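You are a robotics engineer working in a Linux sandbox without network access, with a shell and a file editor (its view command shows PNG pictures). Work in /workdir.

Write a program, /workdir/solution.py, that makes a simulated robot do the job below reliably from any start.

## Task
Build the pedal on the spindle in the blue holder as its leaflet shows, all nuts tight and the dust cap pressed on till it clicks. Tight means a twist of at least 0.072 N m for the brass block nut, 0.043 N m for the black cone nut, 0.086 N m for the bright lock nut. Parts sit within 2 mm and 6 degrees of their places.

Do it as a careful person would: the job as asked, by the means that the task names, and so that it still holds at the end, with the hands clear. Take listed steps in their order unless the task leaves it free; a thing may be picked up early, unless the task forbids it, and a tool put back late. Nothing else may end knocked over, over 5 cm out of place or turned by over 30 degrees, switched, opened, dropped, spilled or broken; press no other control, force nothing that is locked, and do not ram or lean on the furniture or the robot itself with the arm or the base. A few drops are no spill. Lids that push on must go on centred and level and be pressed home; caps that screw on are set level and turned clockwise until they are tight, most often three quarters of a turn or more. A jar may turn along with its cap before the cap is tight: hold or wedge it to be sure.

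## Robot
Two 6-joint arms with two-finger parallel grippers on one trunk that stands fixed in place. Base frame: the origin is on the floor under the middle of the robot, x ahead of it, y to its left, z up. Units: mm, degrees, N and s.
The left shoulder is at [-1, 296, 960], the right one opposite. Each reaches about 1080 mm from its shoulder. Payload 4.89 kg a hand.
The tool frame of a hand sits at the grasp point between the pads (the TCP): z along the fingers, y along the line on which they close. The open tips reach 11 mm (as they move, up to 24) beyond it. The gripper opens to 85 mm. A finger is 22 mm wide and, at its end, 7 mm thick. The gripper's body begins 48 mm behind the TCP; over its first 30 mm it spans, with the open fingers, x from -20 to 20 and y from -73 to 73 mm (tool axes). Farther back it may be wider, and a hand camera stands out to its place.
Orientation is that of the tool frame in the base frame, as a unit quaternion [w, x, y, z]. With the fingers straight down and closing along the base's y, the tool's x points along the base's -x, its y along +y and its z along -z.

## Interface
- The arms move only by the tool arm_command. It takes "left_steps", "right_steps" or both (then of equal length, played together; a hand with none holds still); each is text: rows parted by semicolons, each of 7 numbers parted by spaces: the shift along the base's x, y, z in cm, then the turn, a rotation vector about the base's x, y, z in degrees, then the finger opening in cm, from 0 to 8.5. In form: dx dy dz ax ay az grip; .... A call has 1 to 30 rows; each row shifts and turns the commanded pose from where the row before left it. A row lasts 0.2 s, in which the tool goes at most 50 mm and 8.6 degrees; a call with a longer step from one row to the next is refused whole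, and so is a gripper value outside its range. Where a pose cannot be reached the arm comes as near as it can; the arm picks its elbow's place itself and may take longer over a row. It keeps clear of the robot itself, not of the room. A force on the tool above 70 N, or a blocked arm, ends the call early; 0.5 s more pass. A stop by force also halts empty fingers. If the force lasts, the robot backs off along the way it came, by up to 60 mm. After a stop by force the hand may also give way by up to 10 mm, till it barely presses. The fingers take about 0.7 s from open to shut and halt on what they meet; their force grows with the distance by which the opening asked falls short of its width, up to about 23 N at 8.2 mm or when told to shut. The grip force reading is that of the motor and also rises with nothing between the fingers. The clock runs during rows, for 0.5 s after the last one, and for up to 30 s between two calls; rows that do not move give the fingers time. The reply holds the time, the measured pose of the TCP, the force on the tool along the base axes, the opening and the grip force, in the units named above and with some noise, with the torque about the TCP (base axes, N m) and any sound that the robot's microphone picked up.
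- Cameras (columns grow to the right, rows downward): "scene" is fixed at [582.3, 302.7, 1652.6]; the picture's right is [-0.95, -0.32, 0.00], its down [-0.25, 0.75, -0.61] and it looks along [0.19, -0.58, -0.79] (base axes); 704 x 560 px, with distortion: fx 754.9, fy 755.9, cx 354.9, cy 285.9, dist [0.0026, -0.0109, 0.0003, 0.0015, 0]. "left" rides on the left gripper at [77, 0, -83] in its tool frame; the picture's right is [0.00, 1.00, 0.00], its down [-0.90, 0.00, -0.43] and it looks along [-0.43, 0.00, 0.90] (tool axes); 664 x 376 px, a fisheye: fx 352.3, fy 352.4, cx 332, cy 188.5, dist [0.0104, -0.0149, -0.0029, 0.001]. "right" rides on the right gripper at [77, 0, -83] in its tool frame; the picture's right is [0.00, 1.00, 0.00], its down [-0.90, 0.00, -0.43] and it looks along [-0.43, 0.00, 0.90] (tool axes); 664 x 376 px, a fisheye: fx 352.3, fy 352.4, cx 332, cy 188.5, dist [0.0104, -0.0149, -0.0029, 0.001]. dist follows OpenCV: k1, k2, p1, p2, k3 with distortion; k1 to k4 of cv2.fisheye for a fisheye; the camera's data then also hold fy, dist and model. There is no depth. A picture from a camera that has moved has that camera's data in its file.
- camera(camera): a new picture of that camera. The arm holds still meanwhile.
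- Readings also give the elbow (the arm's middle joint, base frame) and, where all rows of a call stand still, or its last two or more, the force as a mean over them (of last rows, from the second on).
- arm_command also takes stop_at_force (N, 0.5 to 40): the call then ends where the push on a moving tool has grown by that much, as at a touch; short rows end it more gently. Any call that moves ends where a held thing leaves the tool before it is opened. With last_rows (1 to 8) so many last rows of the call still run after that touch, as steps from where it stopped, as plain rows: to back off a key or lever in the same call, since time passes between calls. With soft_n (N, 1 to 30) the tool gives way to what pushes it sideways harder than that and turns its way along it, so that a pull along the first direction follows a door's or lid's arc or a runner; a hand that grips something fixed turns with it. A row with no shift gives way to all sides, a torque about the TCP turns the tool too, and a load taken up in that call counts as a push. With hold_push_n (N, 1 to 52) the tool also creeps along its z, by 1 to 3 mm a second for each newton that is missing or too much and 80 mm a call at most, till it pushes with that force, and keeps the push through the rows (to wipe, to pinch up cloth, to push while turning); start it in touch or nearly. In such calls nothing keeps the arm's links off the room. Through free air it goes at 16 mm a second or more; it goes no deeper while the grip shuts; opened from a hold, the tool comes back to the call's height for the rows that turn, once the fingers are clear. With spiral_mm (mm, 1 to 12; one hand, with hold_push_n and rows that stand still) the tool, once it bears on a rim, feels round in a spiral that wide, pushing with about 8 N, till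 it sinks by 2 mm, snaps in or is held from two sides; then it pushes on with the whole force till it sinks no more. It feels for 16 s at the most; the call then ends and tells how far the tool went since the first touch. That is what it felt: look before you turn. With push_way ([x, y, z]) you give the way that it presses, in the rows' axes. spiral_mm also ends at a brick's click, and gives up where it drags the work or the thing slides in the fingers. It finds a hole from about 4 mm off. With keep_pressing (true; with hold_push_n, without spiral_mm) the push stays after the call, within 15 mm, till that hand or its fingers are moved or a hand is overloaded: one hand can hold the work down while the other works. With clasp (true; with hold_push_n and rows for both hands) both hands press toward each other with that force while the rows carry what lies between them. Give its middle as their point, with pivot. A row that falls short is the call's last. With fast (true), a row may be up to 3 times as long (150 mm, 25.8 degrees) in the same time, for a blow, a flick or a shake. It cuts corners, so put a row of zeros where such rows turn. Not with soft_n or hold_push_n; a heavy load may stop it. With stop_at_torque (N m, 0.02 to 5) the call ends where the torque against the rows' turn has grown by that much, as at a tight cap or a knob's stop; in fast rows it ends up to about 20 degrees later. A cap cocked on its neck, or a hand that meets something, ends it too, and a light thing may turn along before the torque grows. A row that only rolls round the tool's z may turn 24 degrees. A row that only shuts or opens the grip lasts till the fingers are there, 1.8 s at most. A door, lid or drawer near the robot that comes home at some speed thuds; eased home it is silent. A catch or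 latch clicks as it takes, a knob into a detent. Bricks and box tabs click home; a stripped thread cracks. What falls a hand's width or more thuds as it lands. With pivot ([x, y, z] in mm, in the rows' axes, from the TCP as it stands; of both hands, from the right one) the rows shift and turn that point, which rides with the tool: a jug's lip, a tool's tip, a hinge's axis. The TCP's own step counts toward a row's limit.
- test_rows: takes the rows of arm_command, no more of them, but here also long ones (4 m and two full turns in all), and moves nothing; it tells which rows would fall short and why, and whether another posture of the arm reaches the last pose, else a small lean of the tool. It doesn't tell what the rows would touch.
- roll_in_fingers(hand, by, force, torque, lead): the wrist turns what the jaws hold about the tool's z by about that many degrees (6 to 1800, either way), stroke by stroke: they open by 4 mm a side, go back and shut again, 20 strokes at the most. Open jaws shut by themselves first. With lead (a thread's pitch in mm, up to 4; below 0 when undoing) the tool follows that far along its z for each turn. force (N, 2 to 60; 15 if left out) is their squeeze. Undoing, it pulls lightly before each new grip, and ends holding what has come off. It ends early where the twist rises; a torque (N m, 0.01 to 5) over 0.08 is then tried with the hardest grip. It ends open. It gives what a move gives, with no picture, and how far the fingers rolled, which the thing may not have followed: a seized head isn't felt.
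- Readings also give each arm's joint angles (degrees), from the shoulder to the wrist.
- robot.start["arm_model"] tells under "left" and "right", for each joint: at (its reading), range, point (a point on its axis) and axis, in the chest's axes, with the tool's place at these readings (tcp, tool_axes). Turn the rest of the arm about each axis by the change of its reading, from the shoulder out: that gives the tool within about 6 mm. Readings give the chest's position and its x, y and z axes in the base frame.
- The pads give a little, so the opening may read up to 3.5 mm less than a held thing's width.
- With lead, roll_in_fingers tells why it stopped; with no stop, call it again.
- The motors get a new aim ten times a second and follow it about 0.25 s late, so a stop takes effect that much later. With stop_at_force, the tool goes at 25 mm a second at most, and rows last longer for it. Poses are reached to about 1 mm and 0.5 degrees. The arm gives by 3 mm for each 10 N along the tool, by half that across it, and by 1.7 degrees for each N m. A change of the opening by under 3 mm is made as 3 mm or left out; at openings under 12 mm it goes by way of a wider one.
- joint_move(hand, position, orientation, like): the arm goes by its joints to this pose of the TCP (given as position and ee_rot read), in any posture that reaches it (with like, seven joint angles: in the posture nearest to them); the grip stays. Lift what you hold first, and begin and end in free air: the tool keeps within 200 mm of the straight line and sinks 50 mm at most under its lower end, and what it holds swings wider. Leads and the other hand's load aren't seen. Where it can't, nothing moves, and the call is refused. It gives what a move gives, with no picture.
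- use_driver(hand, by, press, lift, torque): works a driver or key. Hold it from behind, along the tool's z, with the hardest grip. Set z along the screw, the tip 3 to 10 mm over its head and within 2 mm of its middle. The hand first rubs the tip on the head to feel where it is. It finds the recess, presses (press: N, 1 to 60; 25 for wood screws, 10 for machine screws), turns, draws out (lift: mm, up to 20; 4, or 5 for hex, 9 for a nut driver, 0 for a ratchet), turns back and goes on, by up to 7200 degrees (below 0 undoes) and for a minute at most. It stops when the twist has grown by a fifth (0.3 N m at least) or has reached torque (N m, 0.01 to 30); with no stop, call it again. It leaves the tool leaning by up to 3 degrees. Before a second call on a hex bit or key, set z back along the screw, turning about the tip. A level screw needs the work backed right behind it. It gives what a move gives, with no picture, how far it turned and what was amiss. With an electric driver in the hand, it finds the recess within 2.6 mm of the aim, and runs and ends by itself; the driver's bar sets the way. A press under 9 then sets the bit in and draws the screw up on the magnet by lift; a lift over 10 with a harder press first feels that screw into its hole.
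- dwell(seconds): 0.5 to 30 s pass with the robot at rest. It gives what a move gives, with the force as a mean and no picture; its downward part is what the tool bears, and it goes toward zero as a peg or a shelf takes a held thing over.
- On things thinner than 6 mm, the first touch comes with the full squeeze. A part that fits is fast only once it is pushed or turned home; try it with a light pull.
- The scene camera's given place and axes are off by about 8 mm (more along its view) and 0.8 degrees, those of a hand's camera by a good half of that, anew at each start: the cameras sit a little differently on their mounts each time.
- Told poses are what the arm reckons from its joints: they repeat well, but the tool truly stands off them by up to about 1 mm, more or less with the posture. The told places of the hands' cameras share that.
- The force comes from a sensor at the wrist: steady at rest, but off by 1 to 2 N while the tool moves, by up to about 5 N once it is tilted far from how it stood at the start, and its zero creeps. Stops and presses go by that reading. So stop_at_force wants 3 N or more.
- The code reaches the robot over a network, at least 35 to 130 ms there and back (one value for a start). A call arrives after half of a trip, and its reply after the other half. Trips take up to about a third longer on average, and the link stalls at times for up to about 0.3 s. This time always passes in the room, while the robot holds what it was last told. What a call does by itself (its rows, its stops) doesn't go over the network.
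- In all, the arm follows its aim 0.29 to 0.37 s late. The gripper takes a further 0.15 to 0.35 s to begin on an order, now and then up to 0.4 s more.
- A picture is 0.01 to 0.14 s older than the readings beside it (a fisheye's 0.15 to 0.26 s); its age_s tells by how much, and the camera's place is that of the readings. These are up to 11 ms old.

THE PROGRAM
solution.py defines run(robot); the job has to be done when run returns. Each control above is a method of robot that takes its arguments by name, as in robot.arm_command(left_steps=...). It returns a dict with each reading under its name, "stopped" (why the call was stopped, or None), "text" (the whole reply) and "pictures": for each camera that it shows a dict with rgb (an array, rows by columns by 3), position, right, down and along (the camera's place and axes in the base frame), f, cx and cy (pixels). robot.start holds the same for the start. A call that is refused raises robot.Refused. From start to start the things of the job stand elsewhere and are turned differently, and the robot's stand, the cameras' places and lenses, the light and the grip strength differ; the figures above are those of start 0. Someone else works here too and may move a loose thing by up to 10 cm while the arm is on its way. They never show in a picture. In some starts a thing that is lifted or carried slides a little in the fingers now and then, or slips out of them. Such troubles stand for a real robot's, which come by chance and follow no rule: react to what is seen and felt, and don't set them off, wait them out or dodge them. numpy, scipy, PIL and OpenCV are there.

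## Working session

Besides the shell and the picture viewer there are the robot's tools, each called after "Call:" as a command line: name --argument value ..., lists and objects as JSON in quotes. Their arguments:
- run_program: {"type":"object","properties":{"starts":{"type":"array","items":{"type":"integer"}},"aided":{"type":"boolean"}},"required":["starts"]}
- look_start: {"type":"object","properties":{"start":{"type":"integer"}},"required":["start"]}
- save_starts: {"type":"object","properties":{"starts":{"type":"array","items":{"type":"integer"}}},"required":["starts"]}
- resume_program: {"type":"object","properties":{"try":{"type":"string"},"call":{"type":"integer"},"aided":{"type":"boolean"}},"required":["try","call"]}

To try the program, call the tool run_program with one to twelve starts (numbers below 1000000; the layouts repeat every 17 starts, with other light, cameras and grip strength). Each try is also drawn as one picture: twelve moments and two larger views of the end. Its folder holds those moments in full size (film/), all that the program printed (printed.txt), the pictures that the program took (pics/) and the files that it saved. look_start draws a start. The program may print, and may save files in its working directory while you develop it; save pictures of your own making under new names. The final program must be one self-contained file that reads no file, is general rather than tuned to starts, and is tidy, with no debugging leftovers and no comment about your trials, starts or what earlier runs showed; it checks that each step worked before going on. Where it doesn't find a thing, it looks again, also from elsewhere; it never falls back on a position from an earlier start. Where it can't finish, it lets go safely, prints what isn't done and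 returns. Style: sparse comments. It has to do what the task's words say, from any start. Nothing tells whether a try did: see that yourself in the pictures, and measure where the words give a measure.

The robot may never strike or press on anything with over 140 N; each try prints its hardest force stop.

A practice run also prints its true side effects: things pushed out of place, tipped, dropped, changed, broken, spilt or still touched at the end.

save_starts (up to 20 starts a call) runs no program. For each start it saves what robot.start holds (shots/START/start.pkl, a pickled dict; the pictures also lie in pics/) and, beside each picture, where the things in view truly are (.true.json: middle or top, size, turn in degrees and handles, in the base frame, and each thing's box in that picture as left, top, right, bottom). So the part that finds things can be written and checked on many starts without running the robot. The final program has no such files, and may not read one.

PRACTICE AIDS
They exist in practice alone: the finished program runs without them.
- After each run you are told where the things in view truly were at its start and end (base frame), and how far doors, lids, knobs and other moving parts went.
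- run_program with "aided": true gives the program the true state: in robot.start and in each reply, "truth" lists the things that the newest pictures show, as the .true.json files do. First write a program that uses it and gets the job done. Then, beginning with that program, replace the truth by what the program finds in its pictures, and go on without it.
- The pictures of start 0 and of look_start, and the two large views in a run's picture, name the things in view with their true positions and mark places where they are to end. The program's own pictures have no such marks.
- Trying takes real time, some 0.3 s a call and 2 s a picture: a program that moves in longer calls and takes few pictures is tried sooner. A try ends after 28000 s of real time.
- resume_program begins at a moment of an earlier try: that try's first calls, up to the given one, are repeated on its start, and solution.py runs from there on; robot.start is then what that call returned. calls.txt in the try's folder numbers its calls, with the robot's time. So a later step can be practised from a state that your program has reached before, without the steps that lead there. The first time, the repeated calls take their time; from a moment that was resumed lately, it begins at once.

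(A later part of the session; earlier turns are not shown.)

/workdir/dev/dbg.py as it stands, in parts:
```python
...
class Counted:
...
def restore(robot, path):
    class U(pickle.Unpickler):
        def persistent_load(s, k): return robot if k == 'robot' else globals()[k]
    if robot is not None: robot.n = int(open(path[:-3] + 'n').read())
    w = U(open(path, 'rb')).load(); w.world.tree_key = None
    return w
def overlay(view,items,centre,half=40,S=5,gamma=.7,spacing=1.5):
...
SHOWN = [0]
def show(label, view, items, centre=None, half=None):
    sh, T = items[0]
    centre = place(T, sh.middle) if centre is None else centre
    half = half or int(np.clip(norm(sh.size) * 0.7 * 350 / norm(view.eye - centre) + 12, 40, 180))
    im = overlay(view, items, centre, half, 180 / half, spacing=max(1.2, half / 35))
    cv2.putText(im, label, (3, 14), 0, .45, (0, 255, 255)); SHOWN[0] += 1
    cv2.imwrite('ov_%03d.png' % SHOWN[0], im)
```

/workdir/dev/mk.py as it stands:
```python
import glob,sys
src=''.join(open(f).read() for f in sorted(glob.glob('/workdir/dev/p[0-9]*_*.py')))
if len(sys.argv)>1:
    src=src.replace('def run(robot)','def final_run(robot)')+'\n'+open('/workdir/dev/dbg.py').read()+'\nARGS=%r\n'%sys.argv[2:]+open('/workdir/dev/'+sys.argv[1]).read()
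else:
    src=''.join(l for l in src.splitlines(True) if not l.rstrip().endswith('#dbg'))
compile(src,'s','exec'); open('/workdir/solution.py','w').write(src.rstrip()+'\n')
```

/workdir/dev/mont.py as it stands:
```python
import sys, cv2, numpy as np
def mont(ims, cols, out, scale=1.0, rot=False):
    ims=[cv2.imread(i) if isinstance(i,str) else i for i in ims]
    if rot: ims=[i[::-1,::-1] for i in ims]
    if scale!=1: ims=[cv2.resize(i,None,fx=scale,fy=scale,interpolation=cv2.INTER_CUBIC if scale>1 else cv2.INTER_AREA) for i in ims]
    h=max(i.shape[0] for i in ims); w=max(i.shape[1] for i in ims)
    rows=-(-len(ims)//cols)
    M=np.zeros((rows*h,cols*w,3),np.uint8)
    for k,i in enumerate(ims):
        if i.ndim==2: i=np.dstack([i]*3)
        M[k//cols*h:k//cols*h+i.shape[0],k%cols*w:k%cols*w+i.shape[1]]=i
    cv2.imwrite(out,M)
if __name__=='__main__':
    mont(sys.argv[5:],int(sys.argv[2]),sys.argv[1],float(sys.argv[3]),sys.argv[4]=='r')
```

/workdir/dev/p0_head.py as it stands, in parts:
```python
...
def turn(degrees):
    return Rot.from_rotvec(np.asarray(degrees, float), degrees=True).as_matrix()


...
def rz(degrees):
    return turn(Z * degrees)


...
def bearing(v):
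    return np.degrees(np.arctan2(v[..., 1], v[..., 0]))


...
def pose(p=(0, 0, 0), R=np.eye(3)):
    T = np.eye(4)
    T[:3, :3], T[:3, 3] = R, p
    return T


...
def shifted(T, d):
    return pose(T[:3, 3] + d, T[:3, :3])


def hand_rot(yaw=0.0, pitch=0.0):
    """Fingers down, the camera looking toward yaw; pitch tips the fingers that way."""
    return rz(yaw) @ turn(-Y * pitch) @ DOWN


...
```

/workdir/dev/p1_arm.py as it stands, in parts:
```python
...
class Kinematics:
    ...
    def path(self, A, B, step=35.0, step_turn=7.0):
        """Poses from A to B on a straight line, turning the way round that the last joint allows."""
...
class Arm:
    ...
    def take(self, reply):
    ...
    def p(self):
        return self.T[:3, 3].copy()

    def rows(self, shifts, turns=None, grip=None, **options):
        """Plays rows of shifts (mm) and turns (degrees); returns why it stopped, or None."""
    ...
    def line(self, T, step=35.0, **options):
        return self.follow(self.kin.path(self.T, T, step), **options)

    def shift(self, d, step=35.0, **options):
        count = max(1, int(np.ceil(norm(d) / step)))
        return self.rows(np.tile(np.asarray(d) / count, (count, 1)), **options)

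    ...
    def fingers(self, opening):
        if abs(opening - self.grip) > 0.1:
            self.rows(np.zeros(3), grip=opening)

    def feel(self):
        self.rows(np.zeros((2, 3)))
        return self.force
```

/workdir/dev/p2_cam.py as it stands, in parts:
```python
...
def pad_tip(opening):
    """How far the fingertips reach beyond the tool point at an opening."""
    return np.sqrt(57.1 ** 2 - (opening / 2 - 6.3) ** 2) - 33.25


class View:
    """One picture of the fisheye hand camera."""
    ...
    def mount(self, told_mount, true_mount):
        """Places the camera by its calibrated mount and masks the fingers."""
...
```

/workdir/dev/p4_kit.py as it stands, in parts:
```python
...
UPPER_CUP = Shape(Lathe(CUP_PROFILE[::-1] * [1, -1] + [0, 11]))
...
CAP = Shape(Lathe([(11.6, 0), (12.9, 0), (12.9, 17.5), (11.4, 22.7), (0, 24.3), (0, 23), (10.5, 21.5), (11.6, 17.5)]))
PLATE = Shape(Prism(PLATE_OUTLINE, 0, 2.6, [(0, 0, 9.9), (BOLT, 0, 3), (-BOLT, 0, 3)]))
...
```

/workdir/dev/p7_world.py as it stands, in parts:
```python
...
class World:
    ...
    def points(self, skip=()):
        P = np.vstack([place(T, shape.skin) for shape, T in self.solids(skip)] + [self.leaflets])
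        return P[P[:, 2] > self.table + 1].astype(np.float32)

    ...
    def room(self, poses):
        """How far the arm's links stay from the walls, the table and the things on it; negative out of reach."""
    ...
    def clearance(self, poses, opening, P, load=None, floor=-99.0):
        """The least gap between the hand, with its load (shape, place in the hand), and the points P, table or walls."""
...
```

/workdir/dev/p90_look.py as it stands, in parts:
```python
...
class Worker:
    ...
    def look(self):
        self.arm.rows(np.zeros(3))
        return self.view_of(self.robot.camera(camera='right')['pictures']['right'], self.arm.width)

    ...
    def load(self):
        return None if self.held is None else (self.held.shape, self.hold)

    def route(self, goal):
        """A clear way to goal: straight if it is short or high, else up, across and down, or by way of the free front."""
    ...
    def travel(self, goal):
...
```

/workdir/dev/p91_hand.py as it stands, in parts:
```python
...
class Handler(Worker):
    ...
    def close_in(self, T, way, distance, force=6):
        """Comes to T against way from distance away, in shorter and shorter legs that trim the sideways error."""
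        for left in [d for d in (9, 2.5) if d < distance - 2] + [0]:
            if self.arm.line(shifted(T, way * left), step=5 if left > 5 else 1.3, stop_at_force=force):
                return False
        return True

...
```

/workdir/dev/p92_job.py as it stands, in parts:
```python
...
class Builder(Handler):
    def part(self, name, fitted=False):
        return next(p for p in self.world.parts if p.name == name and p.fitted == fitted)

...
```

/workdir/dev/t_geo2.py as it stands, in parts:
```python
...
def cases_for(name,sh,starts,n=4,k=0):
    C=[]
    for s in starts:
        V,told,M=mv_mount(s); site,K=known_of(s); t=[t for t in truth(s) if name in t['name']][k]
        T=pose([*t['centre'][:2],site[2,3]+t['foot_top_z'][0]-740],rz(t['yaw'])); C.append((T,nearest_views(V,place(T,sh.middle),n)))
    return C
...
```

View /tmp/caps.png

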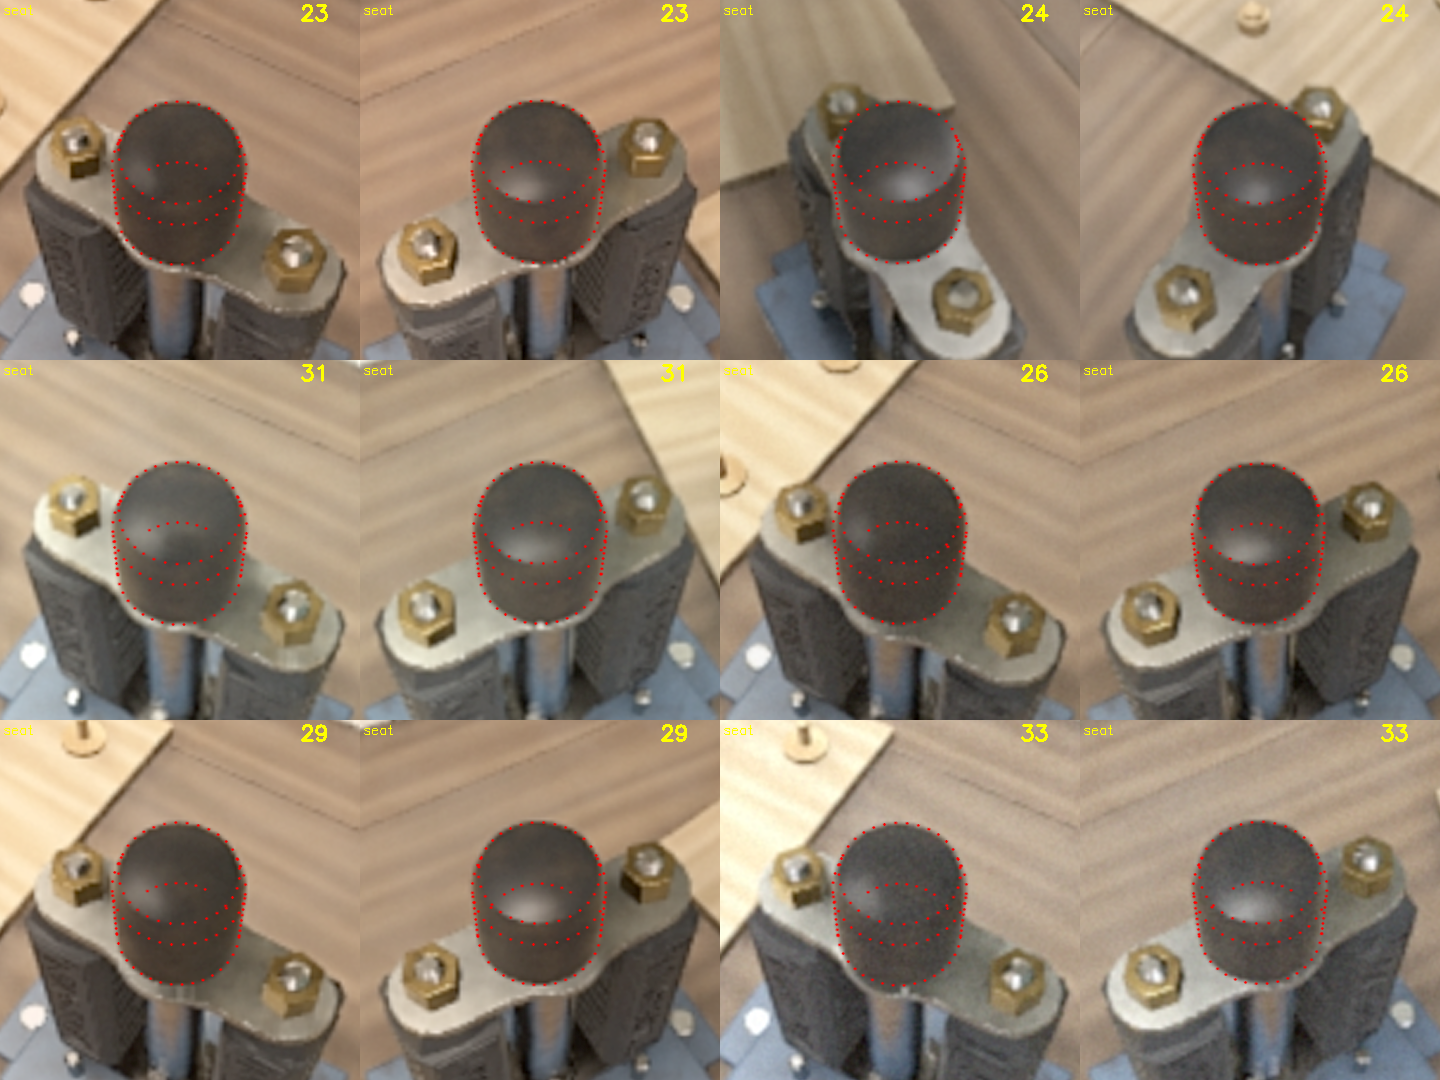

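View /workdir/runs/037_start24/film.png

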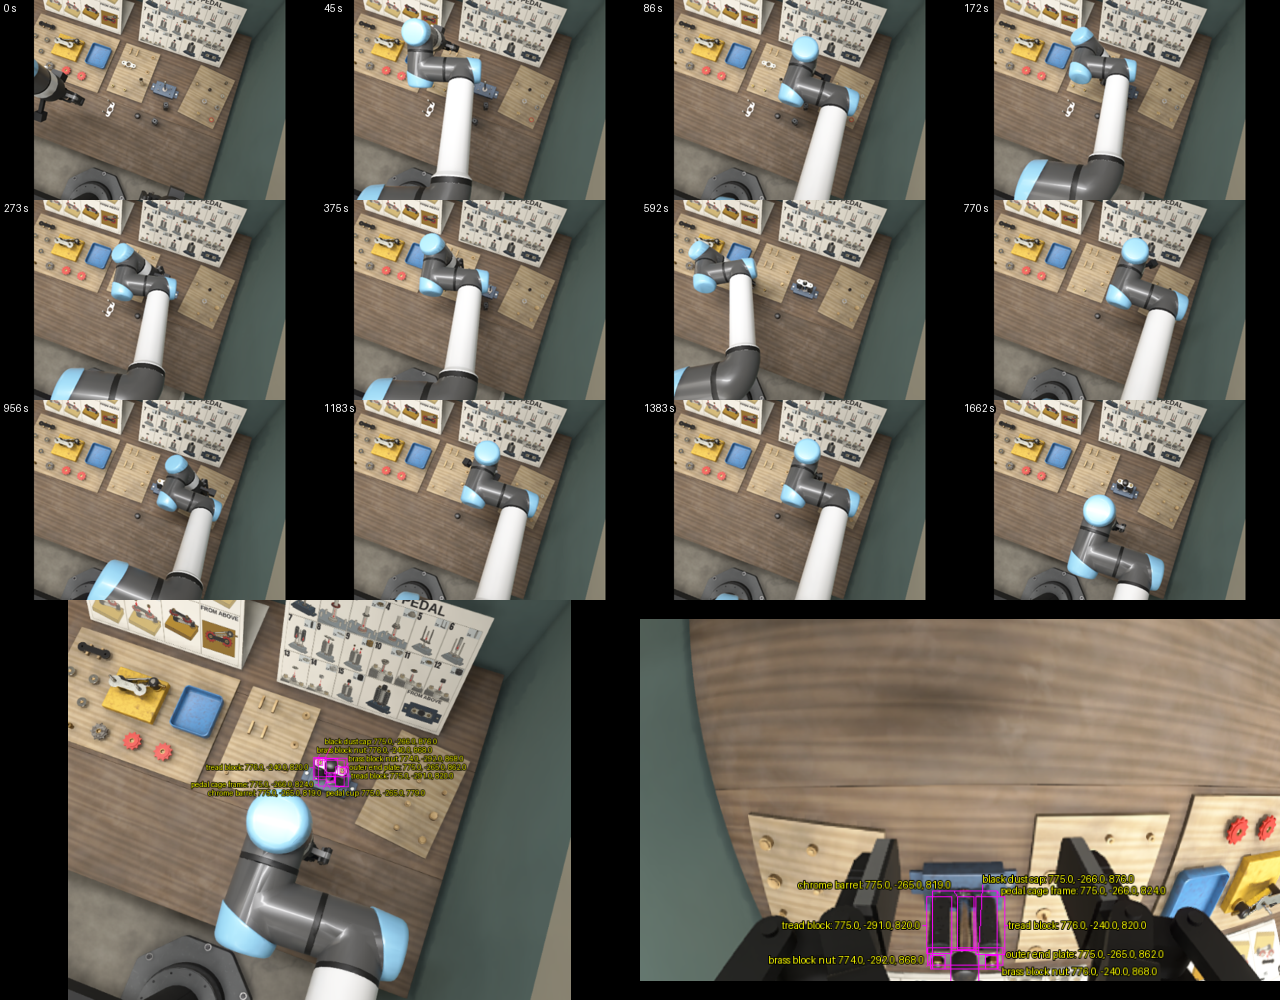

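```bash
cd /workdir/runs; awk '/== cap/{f=1} f' 037_start24/printed.txt | head -32 | cut -c1-110; ls 037_start24/film; ls /workdir/pics | head; ls /tmp/*.png | head -50
```

```text
== cap
  inspect dust cap [ 616.97 -186.51  752.25] [-0.31 -0.15 -0.08] tilt 0.0 [0.65, 0.41] 0.64
  choose dust cap 336 (0.0, 25.8, 'pitch', 0, 'on pad', array([ 0. ,  0. , -7.1]), 90, 35.8, array([0., 0., 1.
  pre dust cap [0.02 0.21 0.  ] 0.68
  width 26.4 25.8 [-0.59  0.29  0.63] [ 0.98  0.24 -0.18]
  inhand [-0.61  0.35 -0.  ] [ 0.1 -0. ] 0.64 [-0.52  0.35 -0.13] [ 0.2 -0. ] 0.64
  rod 28 [-0.37  0.39] 0.68
  lower 126.5 end 126.0 [0.3  0.24] [0.5 0.7 0.9]
  cap True [ 0.08 -0.09  0.33]
  press 18 [0.38 0.21 0.1 ] [-2.09 -0.28 15.67]
  press 30 [ 0.48  0.21 -0.2 ] [-4.56 -0.48 28.67]
  !! 919 ['heard: snap']
  press 42 [-0.12  0.11 -1.2 ] [-7.79 -0.64 40.2 ]
  !! 920 ['heard: pop']
The dust cap did not stay home
  cap True [ 0.28 -0.19 -0.47]
  press 18 [ 0.28 -0.19  0.2 ] [-2.45  0.1  15.75]
  press 30 [ 0.48 -0.09 -0.2 ] [-5.67 -0.33 28.57]
  !! 936 ['heard: snap']
  press 42 [-0.02 -0.09 -0.9 ] [-8.82 -0.95 40.08]
  !! 937 ['heard: pop']
The dust cap did not stay home
  cap True [-0.12 -0.29  0.43]
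  press 18 [ 0.48 -0.09  0.2 ] [-2.04  0.15 15.69]
  !! 952 ['heard: snap']
  press 30 [ 0.48 -0.09 -0.8 ] [-5.12 -0.08 27.97]
  !! 953 ['heard: pop']
The dust cap did not stay home
  cap True [-0.42 -0.29 -0.07]
  press 18 [0.28 0.51 0.1 ] [-2.44 -0.02 15.6 ]
  !! 968 ['heard: snap']
  press 30 [-0.12  0.31 -1.  ] [-5.81 -0.34 27.79]
00_0s.png
01_45s.png
02_86s.png
03_172s.png
04_273s.png
05_375s.png
06_592s.png
07_770s.png
08_956s.png
09_1183s.png
10_1383s.png
11_1662s.png
m.png
m2.png
mc_000.png
mc_005.png
mc_006.png
mc_007.png
mc_011.png
mc_015.png
mc_031.png
mc_032.png
/tmp/c.png
/tmp/caps.png
```

```bash
cd /workdir/dev; cat > x5.py <<'E'
def run(robot):
    robot=Counted(robot,limit=60)
    w=restore(robot,glob.glob('/workdir/runs/030_start25/ck_cap.pkl')[0]); arm=w.arm; arm.take(robot.start); arm.grip=0; arm.clicked=False
    H=w.world.holder; point=H[:3,3]+Z*128; arm.shift(30*Z); arm.fingers(85); P=w.world.points()
    for steep,reach in ((8,125),(12,125),(16,125),(20,130),(25,130),(30,130),(35,140)):
        for tip in (72,80,88):
            T=pose(R=hand_rot(0,tip-steep)); T[:3,3]=point-reach*(turn(Y*steep)@X)-T[:3,:3]@w.mount[:3,3]
            if w.world.room(T)>3 and w.world.clearance(T,85,P)>=6 and w.route(T): break
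        else: continue
        break
    print(steep,reach,tip); w.travel(T); v=w.look(); pickle.dump((v.picture,w.told_mount,w.mount,H),open('view.pkl','wb'))
    print('.'*1500)
E
python mk.py x5.py
```

```text
(no output)
```

Call:
resume_program --try "030_start25" --call 937

```text
start 25: the program ran to its end; ended at 1640 s after 5 calls; force stops 0; side effects: none; picture: runs/038_start25/film.png
truly, at the start (base frame, mm): dust seal middle [634.0, -627.0, 759.0], turned -77.0 degrees; ball cage middle [619.0, -563.0, 759.0], turned -77.0 degrees; ball cage middle [726.0, -472.0, 759.0], turned -77.0 degrees; pedal cup middle [695.0, -613.0, 762.0], turned -77.0 degrees; pedal cup middle [680.0, -549.0, 758.0], turned -77.0 degrees; pedal cage frame middle [679.0, -301.0, 764.0], turned -128.0 degrees; chrome barrel middle [701.0, -246.0, 792.0], turned -90.0 degrees; tread block middle [837.0, -318.0, 781.0], turned -170.0 degrees; tread block middle [936.0, -104.0, 752.0], turned -81.0 degrees; outer end plate middle [772.0, -150.0, 759.0], turned -90.0 degrees; spindle washer middle [755.0, -599.0, 758.0], turned -77.0 degrees; brass block nut middle [647.0, -119.0, 761.0], turned -90.0 degrees; brass block nut middle [646.0, -179.0, 761.0], turned -90.0 degrees; black cone nut middle [741.0, -535.0, 761.0], turned -77.0 degrees; bright lock nut middle [816.0, -575.0, 760.0], turned -77.0 degrees; black dust cap middle [770.0, -274.0, 761.0], turned -164.0 degrees
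truly, at the end (base frame, mm): dust seal middle [725.0, -365.0, 772.0], turned -73.0 degrees; pedal cup middle [725.0, -365.0, 779.0], turned -80.0 degrees; pedal cup middle [725.0, -365.0, 860.0], turned -74.0 degrees; pedal cage frame middle [725.0, -365.0, 824.0], turned 87.0 degrees; chrome barrel middle [725.0, -365.0, 820.0], turned -93.0 degrees; tread block middle [726.0, -339.0, 820.0], turned -91.0 degrees; tread block middle [724.0, -391.0, 820.0], turned 88.0 degrees; outer end plate middle [725.0, -365.0, 862.0], turned -93.0 degrees; brass block nut middle [727.0, -339.0, 868.0], turned 60.0 degrees; brass block nut middle [724.0, -391.0, 868.0], turned -109.0 degrees; black dust cap middle [725.0, -365.0, 878.0], turned -165.0 degrees; block board middle [746.0, -185.0, 754.0], turned -90.0 degrees; bearing board middle [711.0, -542.0, 750.0], turned -77.0 degrees; pedal leaflet middle [1001.0, -400.0, 873.0], turned -93.0 degrees; scrap tray middle [775.0, -8.0, 761.0], turned -90.0 degrees; pulley middle [655.0, 30.0, 761.0], turned -90.0 degrees
8 125 72
..........................................................................................................................................................................................................................................................................................................................................................................................................................................................................................................................................................................................................................................................................................................................................................................................................................................................................................................................................................................................................................................................................................................................................................................................................................................................................................................................................................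..................................................................................................................................................................................................
```

```bash
cd /workdir/runs/038_start25; head -3 printed.txt | cut -c1-100; python -c "
import cv2
im=cv2.imread('film.png'); print(im.shape); cv2.imwrite('/tmp/end.png',cv2.resize(im[600:,640:],None,fx=2.2,fy=2.2,interpolation=cv2.INTER_CUBIC))"
```

```text
8 125 72
....................................................................................................
(1000, 1280, 3)
```

View /tmp/end.png

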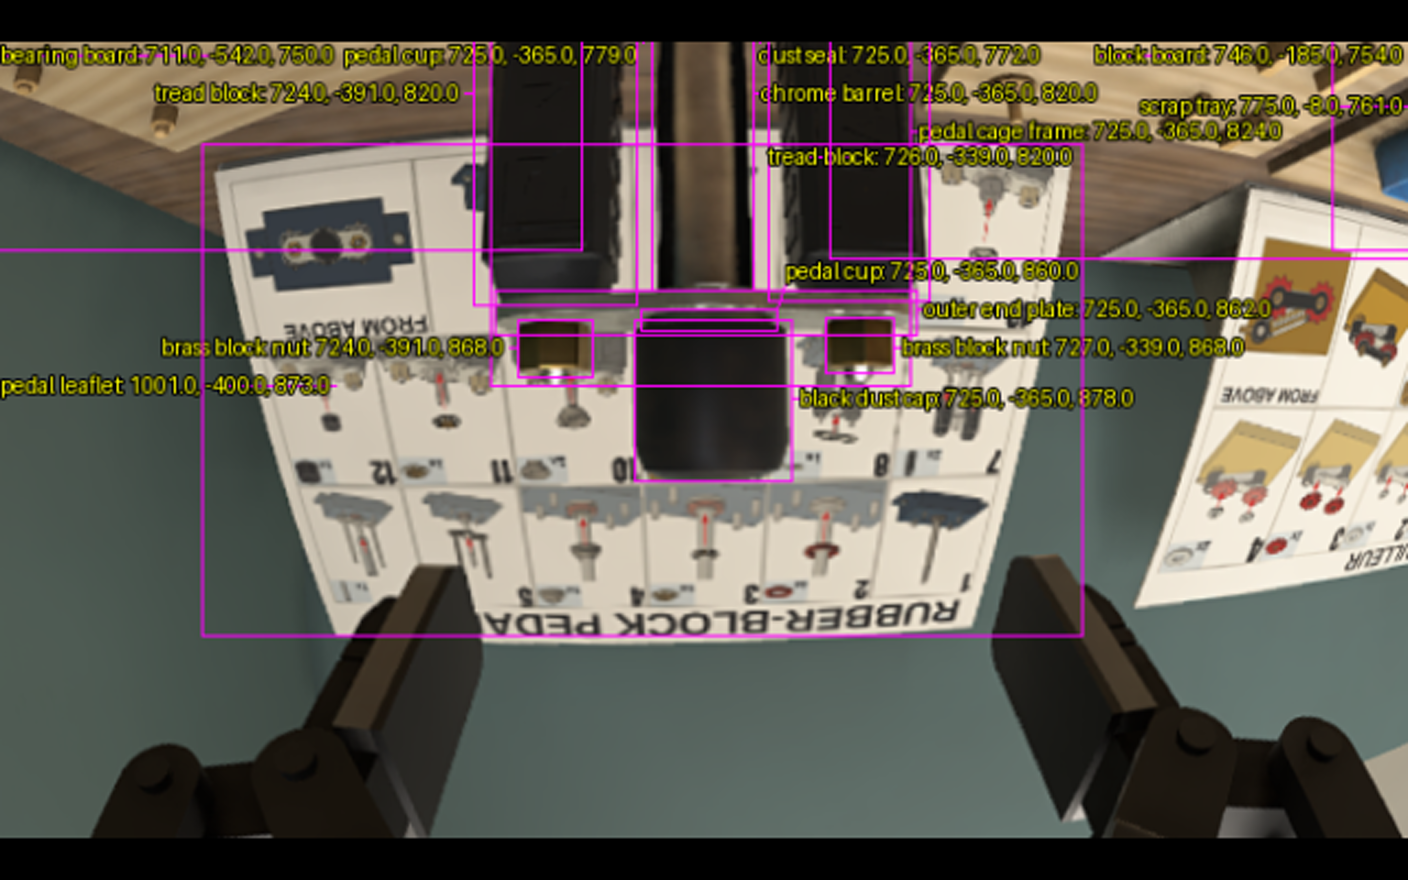

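```bash
cd /workdir/dev; cat > /tmp/v.py <<'E'
import sys; sys.path.insert(0,'/workdir/dev')
from dv import *
pic,told,mount,H=pickle.load(open('/workdir/runs/038_start25/view.pkl','rb'))
v=View(pic,85).mount(told,mount)
c=H[:3,3]+Z*132
a=overlay(v,[],c,62,6,.45)
b=overlay(v,[(CAP,H@pose(126.3*Z)),(PLATE,H@pose(120.5*Z,rz(-3))),(UPPER_CUP,H@pose(114.8*Z))],c,62,6,.45)
cv2.imwrite('/tmp/end.png',np.hstack([a,b]))
E
python /tmp/v.py
```

```text
(no output)
```

View /tmp/end.png

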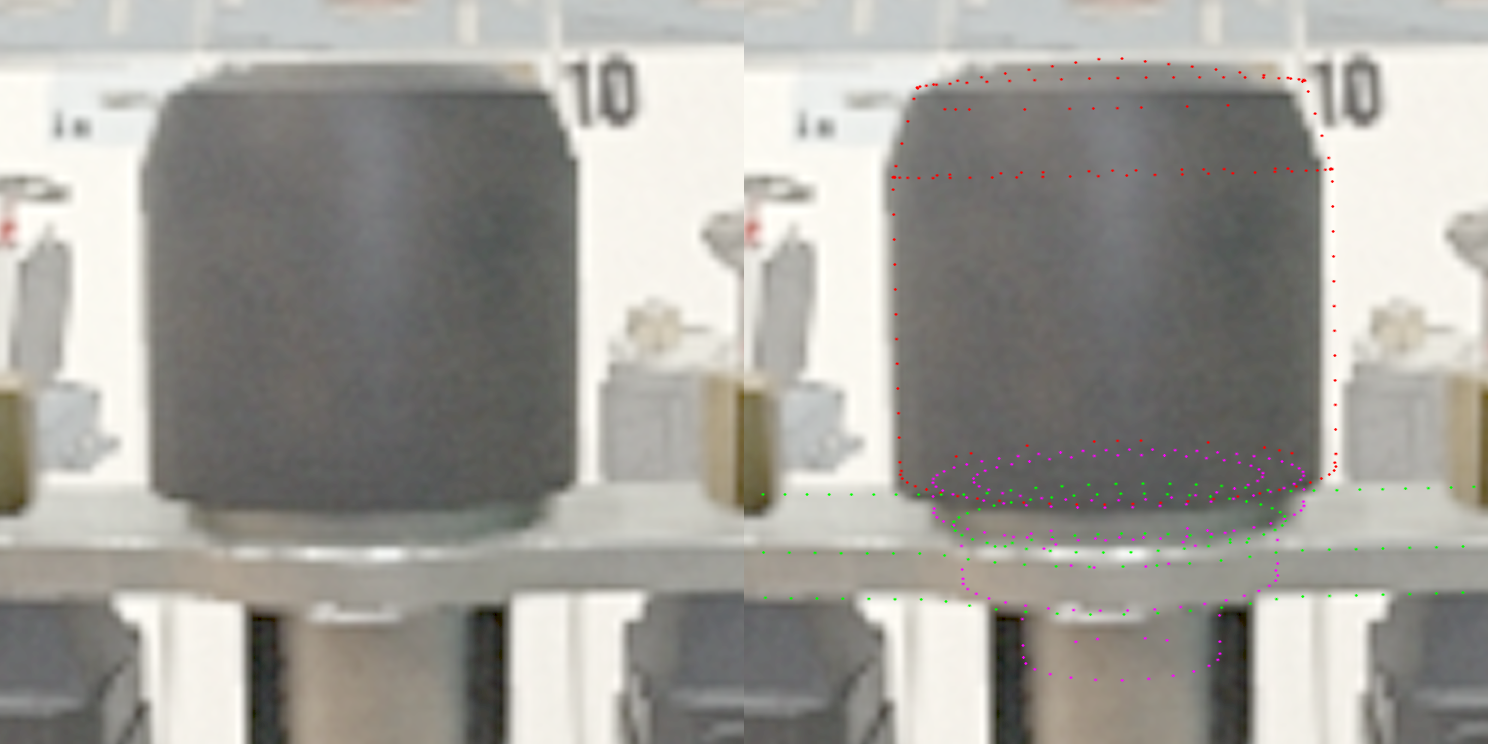

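```bash
cd /workdir/dev; cat > x5.py <<'E'
def run(robot):
    robot=Counted(robot,limit=300)
    w=restore(robot,glob.glob('/workdir/runs/030_start25/ck_cap.pkl')[0]); arm=w.arm; arm.take(robot.start); arm.grip=0; arm.clicked=False
    cap=w.part('dust cap',True); H=w.world.holder; yaw=bearing(H[:,0]); point=H[:3,3]+Z*128
    P=pose([*H[:2,3],cap.T[2,3]+CAP.size[2]+pad_tip(0)],hand_rot(yaw))
    G=lambda a=0,z=0: pose([*H[:2,3],cap.T[2,3]+12+z+pad_tip(25.8)],hand_rot(yaw+a))
    S=pose(R=hand_rot(0,64)); S[:3,3]=point-125*(turn(Y*8)@X)-S[:3,:3]@w.mount[:3,3]
    def side(label):
        arm.shift(25*Z); arm.fingers(85); w.travel(S); v=w.look(); t=[t for t in robot.camera(camera='right')['truth'] if 'dust cap' in t['name']]
        print('SIDE',label,[(x['centre'],x['tilt'],x['foot_top_z']) for x in t],arm.clicked)
        im=overlay(v,[],point+4*Z,55,4.5,.45); cv2.putText(im,label,(5,25),0,.8,(0,0,255),2); SHOWN[0]+=1; cv2.imwrite('ov_%03d.png'%SHOWN[0],im)
        arm.fingers(36); w.travel(shifted(P,30*Z))
    def press(label,d=0*X,forces=(18,32,42,12,3)):
        arm.line(shifted(P,12*Z+d),step=8); arm.fingers(0); arm.line(shifted(P,-6*Z+d),step=1.5,stop_at_force=3)
        out=['%.1f'%(arm.p[2]-P[2,3])]
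        for f in forces:
            arm.rows(np.zeros((8,3)),hold_push_n=f); out.append('%d:%.1f%s'%(arm.force[2],arm.p[2]-P[2,3],'*'*arm.clicked))
        arm.shift(20*Z,step=3); arm.feel(); print(label,*out,arm.clicked)
    def grip(a=0):
        arm.fingers(36); arm.line(G(a,26),step=8); w.close_in(G(a),Z,26,3); arm.fingers(17)
    def free():
        arm.fingers(36); arm.shift(26*Z,step=8)
    grip(); free(); press('centre'); side('latched')
    grip()
    for r in (1,2,3):
        out=[]; last=np.zeros(3)
        for a in range(0,361,45):
            d=r*(rz(a)@X)*(a<360); arm.rows(np.tile((d-last)/2,(2,1)),hold_push_n=8); last=d
            out.append('(%.1f %.1f %.1f|%.0f %.0f)'%(*(arm.p-G()[:3,3]),*arm.force[:2]))
        print('wiggle',r,*out,arm.clicked)
    arm.rows(np.zeros((8,3)),hold_push_n=2); free(); side('wiggled')
    for d in (14*X,-14*X,18*Y,-18*Y):
        press('edge %s'%d[:2],d,(10,20,3))
    press('centre'); side('edges')
    print('.'*1500)
E
python mk.py x5.py
```

```text
(no output)
```

Call:
resume_program --try "030_start25" --call 937 --aided true

```text
start 25: the program ran to its end; ended at 1832 s after 115 calls; force stops 0; side effects: none; picture: runs/039_start25/film.png
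truly, at the start (base frame, mm): dust seal middle [634.0, -627.0, 759.0], turned -77.0 degrees; ball cage middle [619.0, -563.0, 759.0], turned -77.0 degrees; ball cage middle [726.0, -472.0, 759.0], turned -77.0 degrees; pedal cup middle [695.0, -613.0, 762.0], turned -77.0 degrees; pedal cup middle [680.0, -549.0, 758.0], turned -77.0 degrees; pedal cage frame middle [679.0, -301.0, 764.0], turned -128.0 degrees; chrome barrel middle [701.0, -246.0, 792.0], turned -90.0 degrees; tread block middle [837.0, -318.0, 781.0], turned -170.0 degrees; tread block middle [936.0, -104.0, 752.0], turned -81.0 degrees; outer end plate middle [772.0, -150.0, 759.0], turned -90.0 degrees; spindle washer middle [755.0, -599.0, 758.0], turned -77.0 degrees; brass block nut middle [647.0, -119.0, 761.0], turned -90.0 degrees; brass block nut middle [646.0, -179.0, 761.0], turned -90.0 degrees; black cone nut middle [741.0, -535.0, 761.0], turned -77.0 degrees; bright lock nut middle [816.0, -575.0, 760.0], turned -77.0 degrees; black dust cap middle [770.0, -274.0, 761.0], turned -164.0 degrees
truly, at the end (base frame, mm): pedal cage frame middle [725.0, -365.0, 824.0], turned 87.0 degrees; chrome barrel middle [725.0, -365.0, 820.0], turned -93.0 degrees; tread block middle [726.0, -339.0, 820.0], turned -91.0 degrees; tread block middle [724.0, -391.0, 820.0], turned 88.0 degrees; outer end plate middle [725.0, -365.0, 862.0], turned -93.0 degrees; brass block nut middle [727.0, -339.0, 868.0], turned 60.0 degrees; brass block nut middle [724.0, -391.0, 868.0], turned -109.0 degrees; black dust cap middle [725.0, -365.0, 877.0], turned -165.0 degrees; bearing board middle [711.0, -542.0, 750.0], turned -77.0 degrees; block board middle [746.0, -185.0, 754.0], turned -90.0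 degrees; pedal leaflet middle [1001.0, -400.0, 873.0], turned -93.0 degrees; scrap tray middle [775.0, -8.0, 761.0], turned -90.0 degrees; pulley middle [655.0, 30.0, 761.0], turned -90.0 degrees
)] True
wiggle 1 (0.2 -0.0 0.0|-6 1) (0.2 -0.0 0.0|-4 -2) (0.1 -0.0 0.0|-0 -3) (0.1 -0.0 0.0|-0 -3) (0.1 -0.0 0.0|1 -1) (-0.0 -0.0 -0.1|3 2) (0.1 -0.0 -0.1|-0 3) (0.1 -0.1 -0.1|-4 3) (0.1 -0.0 -0.1|-2 0) True
wiggle 2 (0.2 -0.0 -0.1|-10 -1) (0.3 0.1 -0.1|-7 -4) (0.2 0.3 -0.1|-2 -5) (0.1 0.4 -0.1|3 -4) (-0.0 0.3 -0.2|6 1) (-0.1 0.3 -0.3|3 4) (-0.0 0.2 -0.3|-2 6) (0.1 0.2 -0.3|-7 4) (0.1 0.4 -0.3|-2 0) True
wiggle 3 (0.3 0.5 -0.3|-12 -0) (0.2 0.5 -0.4|-8 -4) (0.1 0.6 -0.5|-2 -5) (-0.0 0.7 -0.6|6 -4) (-0.1 0.6 -0.7|9 1) (-0.1 0.6 -0.7|5 7) (-0.0 0.5 -0.8|-0 8) (0.2 0.5 -0.9|-8 8) (0.1 0.5 -0.9|0 3) True
SIDE wiggled [([725.0, -365.0, 877.0], 0, [864.0, 889.0])] True
edge [14.  0.] -1.6 8:-3.2* 18:-3.4* 5:-3.0* True
edge [-14.  -0.] -1.9 9:-2.9* 18:-3.3* 5:-2.5* True
edge [ 0. 18.] -0.8 9:-1.1* 18:-1.1* 5:-0.6* True
edge [ -0. -18.] -0.5 9:-0.8* 18:-1.0* 5:-0.7* True
centre -0.6 15:-1.1* 30:-1.4* 40:-1.4* 16:-1.1* 4:-0.9* True
SIDE edges [([725.0, -365.0, 877.0], 0, [864.0, 889.0])] True
....................................................................................................................................................................................................................................................................................................................................................................................................................................................................................................................................................................................................................................................................................................................................................................................................................................................................................................................................................................................................................................................................................................................................................................................................................................................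........................................................................................................................................................................................................................................................................................................
```

```bash
cd /workdir/runs/039_start25; head -30 printed.txt | cut -c1-280 | grep -v '^\.\.\.'; python ../../dev/mont.py /tmp/end.png 3 1 n ov_*.png
```

```text
  !! 967 ['heard: snap']
centre 0.6 15:0.1 29:-1.2* 40:-1.3* 16:-0.9* 4:-0.7* True
SIDE latched [([725.0, -365.0, 877.0], 0, [864.0, 889.0])] True
wiggle 1 (0.2 -0.0 0.0|-6 1) (0.2 -0.0 0.0|-4 -2) (0.1 -0.0 0.0|-0 -3) (0.1 -0.0 0.0|-0 -3) (0.1 -0.0 0.0|1 -1) (-0.0 -0.0 -0.1|3 2) (0.1 -0.0 -0.1|-0 3) (0.1 -0.1 -0.1|-4 3) (0.1 -0.0 -0.1|-2 0) True
wiggle 2 (0.2 -0.0 -0.1|-10 -1) (0.3 0.1 -0.1|-7 -4) (0.2 0.3 -0.1|-2 -5) (0.1 0.4 -0.1|3 -4) (-0.0 0.3 -0.2|6 1) (-0.1 0.3 -0.3|3 4) (-0.0 0.2 -0.3|-2 6) (0.1 0.2 -0.3|-7 4) (0.1 0.4 -0.3|-2 0) True
wiggle 3 (0.3 0.5 -0.3|-12 -0) (0.2 0.5 -0.4|-8 -4) (0.1 0.6 -0.5|-2 -5) (-0.0 0.7 -0.6|6 -4) (-0.1 0.6 -0.7|9 1) (-0.1 0.6 -0.7|5 7) (-0.0 0.5 -0.8|-0 8) (0.2 0.5 -0.9|-8 8) (0.1 0.5 -0.9|0 3) True
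SIDE wiggled [([725.0, -365.0, 877.0], 0, [864.0, 889.0])] True
edge [14.  0.] -1.6 8:-3.2* 18:-3.4* 5:-3.0* True
edge [-14.  -0.] -1.9 9:-2.9* 18:-3.3* 5:-2.5* True
edge [ 0. 18.] -0.8 9:-1.1* 18:-1.1* 5:-0.6* True
edge [ -0. -18.] -0.5 9:-0.8* 18:-1.0* 5:-0.7* True
centre -0.6 15:-1.1* 30:-1.4* 40:-1.4* 16:-1.1* 4:-0.9* True
SIDE edges [([725.0, -365.0, 877.0], 0, [864.0, 889.0])] True
```

View /tmp/end.png

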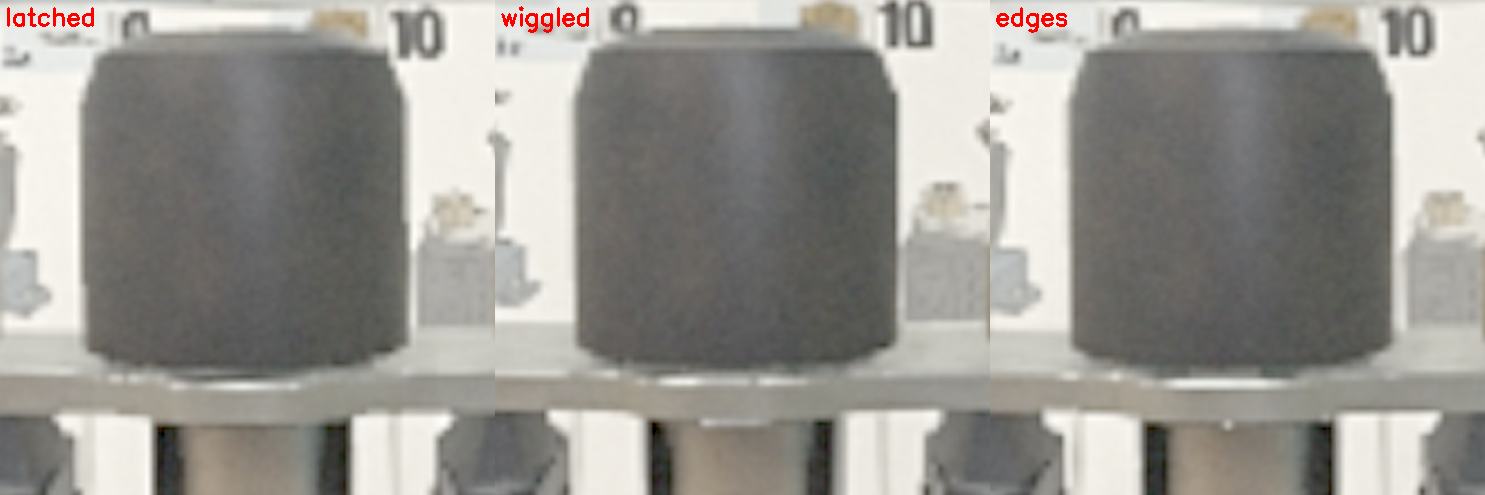

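```bash
cd /workdir/dev; cat > x5.py <<'E'
def run(robot):
    robot=Counted(robot,limit=480)
    w=restore(robot,glob.glob('/workdir/runs/030_start25/ck_cap.pkl')[0]); arm=w.arm; arm.take(robot.start); arm.grip=0; arm.clicked=False
    cap=w.part('dust cap',True); H=w.world.holder; yaw=bearing(H[:,0]); point=H[:3,3]+Z*128
    P=pose([*H[:2,3],cap.T[2,3]+CAP.size[2]+pad_tip(0)],hand_rot(yaw))
    G=lambda a=0,z=0: pose([*H[:2,3],cap.T[2,3]+12+z+pad_tip(25.8)],hand_rot(yaw+a))
    def touch():
        arm.line(shifted(P,-6*Z),step=1.5,stop_at_force=3); arm.rows(np.zeros((6,3)),hold_push_n=6); return arm.p[2]-P[2,3]
    def press(label,bias=0*X):
        arm.line(shifted(P,12*Z),step=8); arm.fingers(0); rest=arm.feel()
        out=['%.1f'%touch()]
        for f in (12,18,23,28,34,40,46):
            was=arm.clicked
            d=.3*(arm.force-rest+bias*f)*[1,1,0]
            arm.rows(np.vstack([np.tile(d/2,(2,1)),np.zeros((4,3))]),hold_push_n=f); out.append('[%.0f %.0f %.0f|%.1f %.1f %.1f]%s'%(*(arm.force-rest),*(arm.p-P[:3,3]),'*'*arm.clicked))
            if was: break
        arm.shift(22*Z,step=3); arm.feel(); c=arm.clicked
        t=touch(); arm.shift(15*Z,step=3); print(label,*out,c,'after %.1f'%t)
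    def grip(a=0):
        arm.fingers(36); arm.line(G(a,26),step=8); w.close_in(G(a),Z,26,3); arm.fingers(17)
    def free():
        arm.fingers(36); arm.shift(26*Z,step=8)
    press('null')
    for bias in (.35*X,-.35*X,.35*Y,-.35*Y,0*X,0*X):
        grip()
        if arm.clicked: arm.shift(9*Z,step=1.5)
        arm.line(G(0,3)); arm.line(G(0,-2),step=1.2,stop_at_force=3); free()
        press('bias %s'%bias[:2],bias)
    print('.'*1500)
E
python mk.py x5.py
```

```text
(no output)
```

Call:
resume_program --try "030_start25" --call 937

```text
start 25: the program ran to its end; ended at 1914 s after 168 calls; force stops 0; side effects: none; picture: runs/040_start25/film.png
truly, at the start (base frame, mm): dust seal middle [634.0, -627.0, 759.0], turned -77.0 degrees; ball cage middle [619.0, -563.0, 759.0], turned -77.0 degrees; ball cage middle [726.0, -472.0, 759.0], turned -77.0 degrees; pedal cup middle [695.0, -613.0, 762.0], turned -77.0 degrees; pedal cup middle [680.0, -549.0, 758.0], turned -77.0 degrees; pedal cage frame middle [679.0, -301.0, 764.0], turned -128.0 degrees; chrome barrel middle [701.0, -246.0, 792.0], turned -90.0 degrees; tread block middle [837.0, -318.0, 781.0], turned -170.0 degrees; tread block middle [936.0, -104.0, 752.0], turned -81.0 degrees; outer end plate middle [772.0, -150.0, 759.0], turned -90.0 degrees; spindle washer middle [755.0, -599.0, 758.0], turned -77.0 degrees; brass block nut middle [647.0, -119.0, 761.0], turned -90.0 degrees; brass block nut middle [646.0, -179.0, 761.0], turned -90.0 degrees; black cone nut middle [741.0, -535.0, 761.0], turned -77.0 degrees; bright lock nut middle [816.0, -575.0, 760.0], turned -77.0 degrees; black dust cap middle [770.0, -274.0, 761.0], turned -164.0 degrees
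truly, at the end (base frame, mm): pedal cage frame middle [725.0, -365.0, 824.0], turned 88.0 degrees; chrome barrel middle [725.0, -365.0, 820.0], turned -93.0 degrees; tread block middle [726.0, -340.0, 820.0], turned -93.0 degrees; tread block middle [724.0, -391.0, 820.0], turned 86.0 degrees; outer end plate middle [725.0, -365.0, 862.0], turned -93.0 degrees; brass block nut middle [727.0, -339.0, 868.0], turned 60.0 degrees; brass block nut middle [724.0, -391.0, 868.0], turned -108.0 degrees; black dust cap middle [725.0, -365.0, 877.0], turned -164.0 degrees; bearing board middle [711.0, -542.0, 750.0], turned -77.0 degrees; block board middle [746.0, -185.0, 754.0], turned -90.0 degrees; pedal leaflet middle [1001.0, -400.0, 873.0], turned -93.0 degrees; scrap tray middle [775.0, -8.0, 761.0], turned -90.0 degrees; pulley middle [655.0, 30.0, 761.0], turned -90.0 degrees
']
bias [-0.35 -0.  ] 0.3 [1 -0 12|0.1 -0.1 0.1] [4 0 18|-0.1 -0.1 0.0] [7 -0 23|-0.5 -0.0 -0.2] [9 -1 28|-0.5 -0.3 -1.2]* [9 1 35|-0.6 -0.4 -1.3]* True after -0.8
  !! 1026 ['heard: pop']
  !! 1039 ['heard: snap']
  !! 1041 ['heard: pop']
bias [0.   0.35] 0.3 [-1 -1 12|0.6 1.2 0.3] [-1 -3 18|0.3 1.5 0.1] [-3 -6 23|0.4 1.7 0.0] [-3 -10 28|0.1 1.6 -0.6]* [-2 -11 34|-0.0 1.6 -0.7]* False after 0.4
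  !! 1064 ['heard: snap']
bias [-0.   -0.35] 0.5 [-2 2 13|0.2 -0.4 0.3] [-3 4 19|0.3 -0.8 0.1] [-1 7 23|-0.0 -1.0 0.0] [-1 10 28|-0.3 -0.5 -1.4]* [-2 13 35|-0.4 -0.5 -1.5]* True after -0.7
  !! 1077 ['heard: pop']
  !! 1090 ['heard: snap']
bias [0. 0.] 0.3 [0 -0 12|0.5 -0.2 0.1] [-0 -0 17|0.7 -0.0 0.0] [-1 0 22|0.9 -0.2 -0.1] [-4 -1 28|0.3 -0.1 -1.2]* [-2 1 34|0.1 -0.1 -1.2]* True after -0.9
  !! 1103 ['heard: pop']
  !! 1116 ['heard: snap']
bias [0. 0.] 0.3 [-1 -0 11|0.8 -0.0 0.2] [-1 -1 18|0.7 0.1 0.0] [-2 0 23|0.7 -0.0 -0.2] [-2 1 27|-0.0 0.1 -1.1]* [-1 0 34|-0.2 0.2 -1.3]* True after -0.6
............................................................................................................................................................................................................................................................................................................................................................................................................................................................................................................................................................................................................................................................................................................................................................................................................................................................................................................................................................................................................................................................................................................................................................................................................................................................................................................................................................................................................................................................................................................................................................
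```

```bash
cd /workdir/runs/040_start25; head -40 printed.txt | cut -c1-280 | grep -v '^\.\.\.\|heard'
```

```text
null 0.3 [-3 -0 12|0.2 0.1 0.1] [-1 1 18|-0.1 0.2 -0.1] [-2 -0 23|-0.2 0.3 -0.2] [-1 1 28|-0.4 0.1 -0.9]* [-2 -1 34|-0.4 0.1 -0.9]* False after 0.3
bias [0.35 0.  ] 0.3 [-5 0 13|1.0 -0.0 0.3] [-7 1 18|1.1 -0.1 0.1] [-8 1 23|1.1 -0.1 0.0] [-13 -2 28|0.4 -0.1 -1.2]* [-14 1 34|0.4 -0.2 -1.2]* True after -0.8
bias [-0.35 -0.  ] 0.3 [1 -0 12|0.1 -0.1 0.1] [4 0 18|-0.1 -0.1 0.0] [7 -0 23|-0.5 -0.0 -0.2] [9 -1 28|-0.5 -0.3 -1.2]* [9 1 35|-0.6 -0.4 -1.3]* True after -0.8
bias [0.   0.35] 0.3 [-1 -1 12|0.6 1.2 0.3] [-1 -3 18|0.3 1.5 0.1] [-3 -6 23|0.4 1.7 0.0] [-3 -10 28|0.1 1.6 -0.6]* [-2 -11 34|-0.0 1.6 -0.7]* False after 0.4
bias [-0.   -0.35] 0.5 [-2 2 13|0.2 -0.4 0.3] [-3 4 19|0.3 -0.8 0.1] [-1 7 23|-0.0 -1.0 0.0] [-1 10 28|-0.3 -0.5 -1.4]* [-2 13 35|-0.4 -0.5 -1.5]* True after -0.7
bias [0. 0.] 0.3 [0 -0 12|0.5 -0.2 0.1] [-0 -0 17|0.7 -0.0 0.0] [-1 0 22|0.9 -0.2 -0.1] [-4 -1 28|0.3 -0.1 -1.2]* [-2 1 34|0.1 -0.1 -1.2]* True after -0.9
bias [0. 0.] 0.3 [-1 -0 11|0.8 -0.0 0.2] [-1 -1 18|0.7 0.1 0.0] [-2 0 23|0.7 -0.0 -0.2] [-2 1 27|-0.0 0.1 -1.1]* [-1 0 34|-0.2 0.2 -1.3]* True after -0.6
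```

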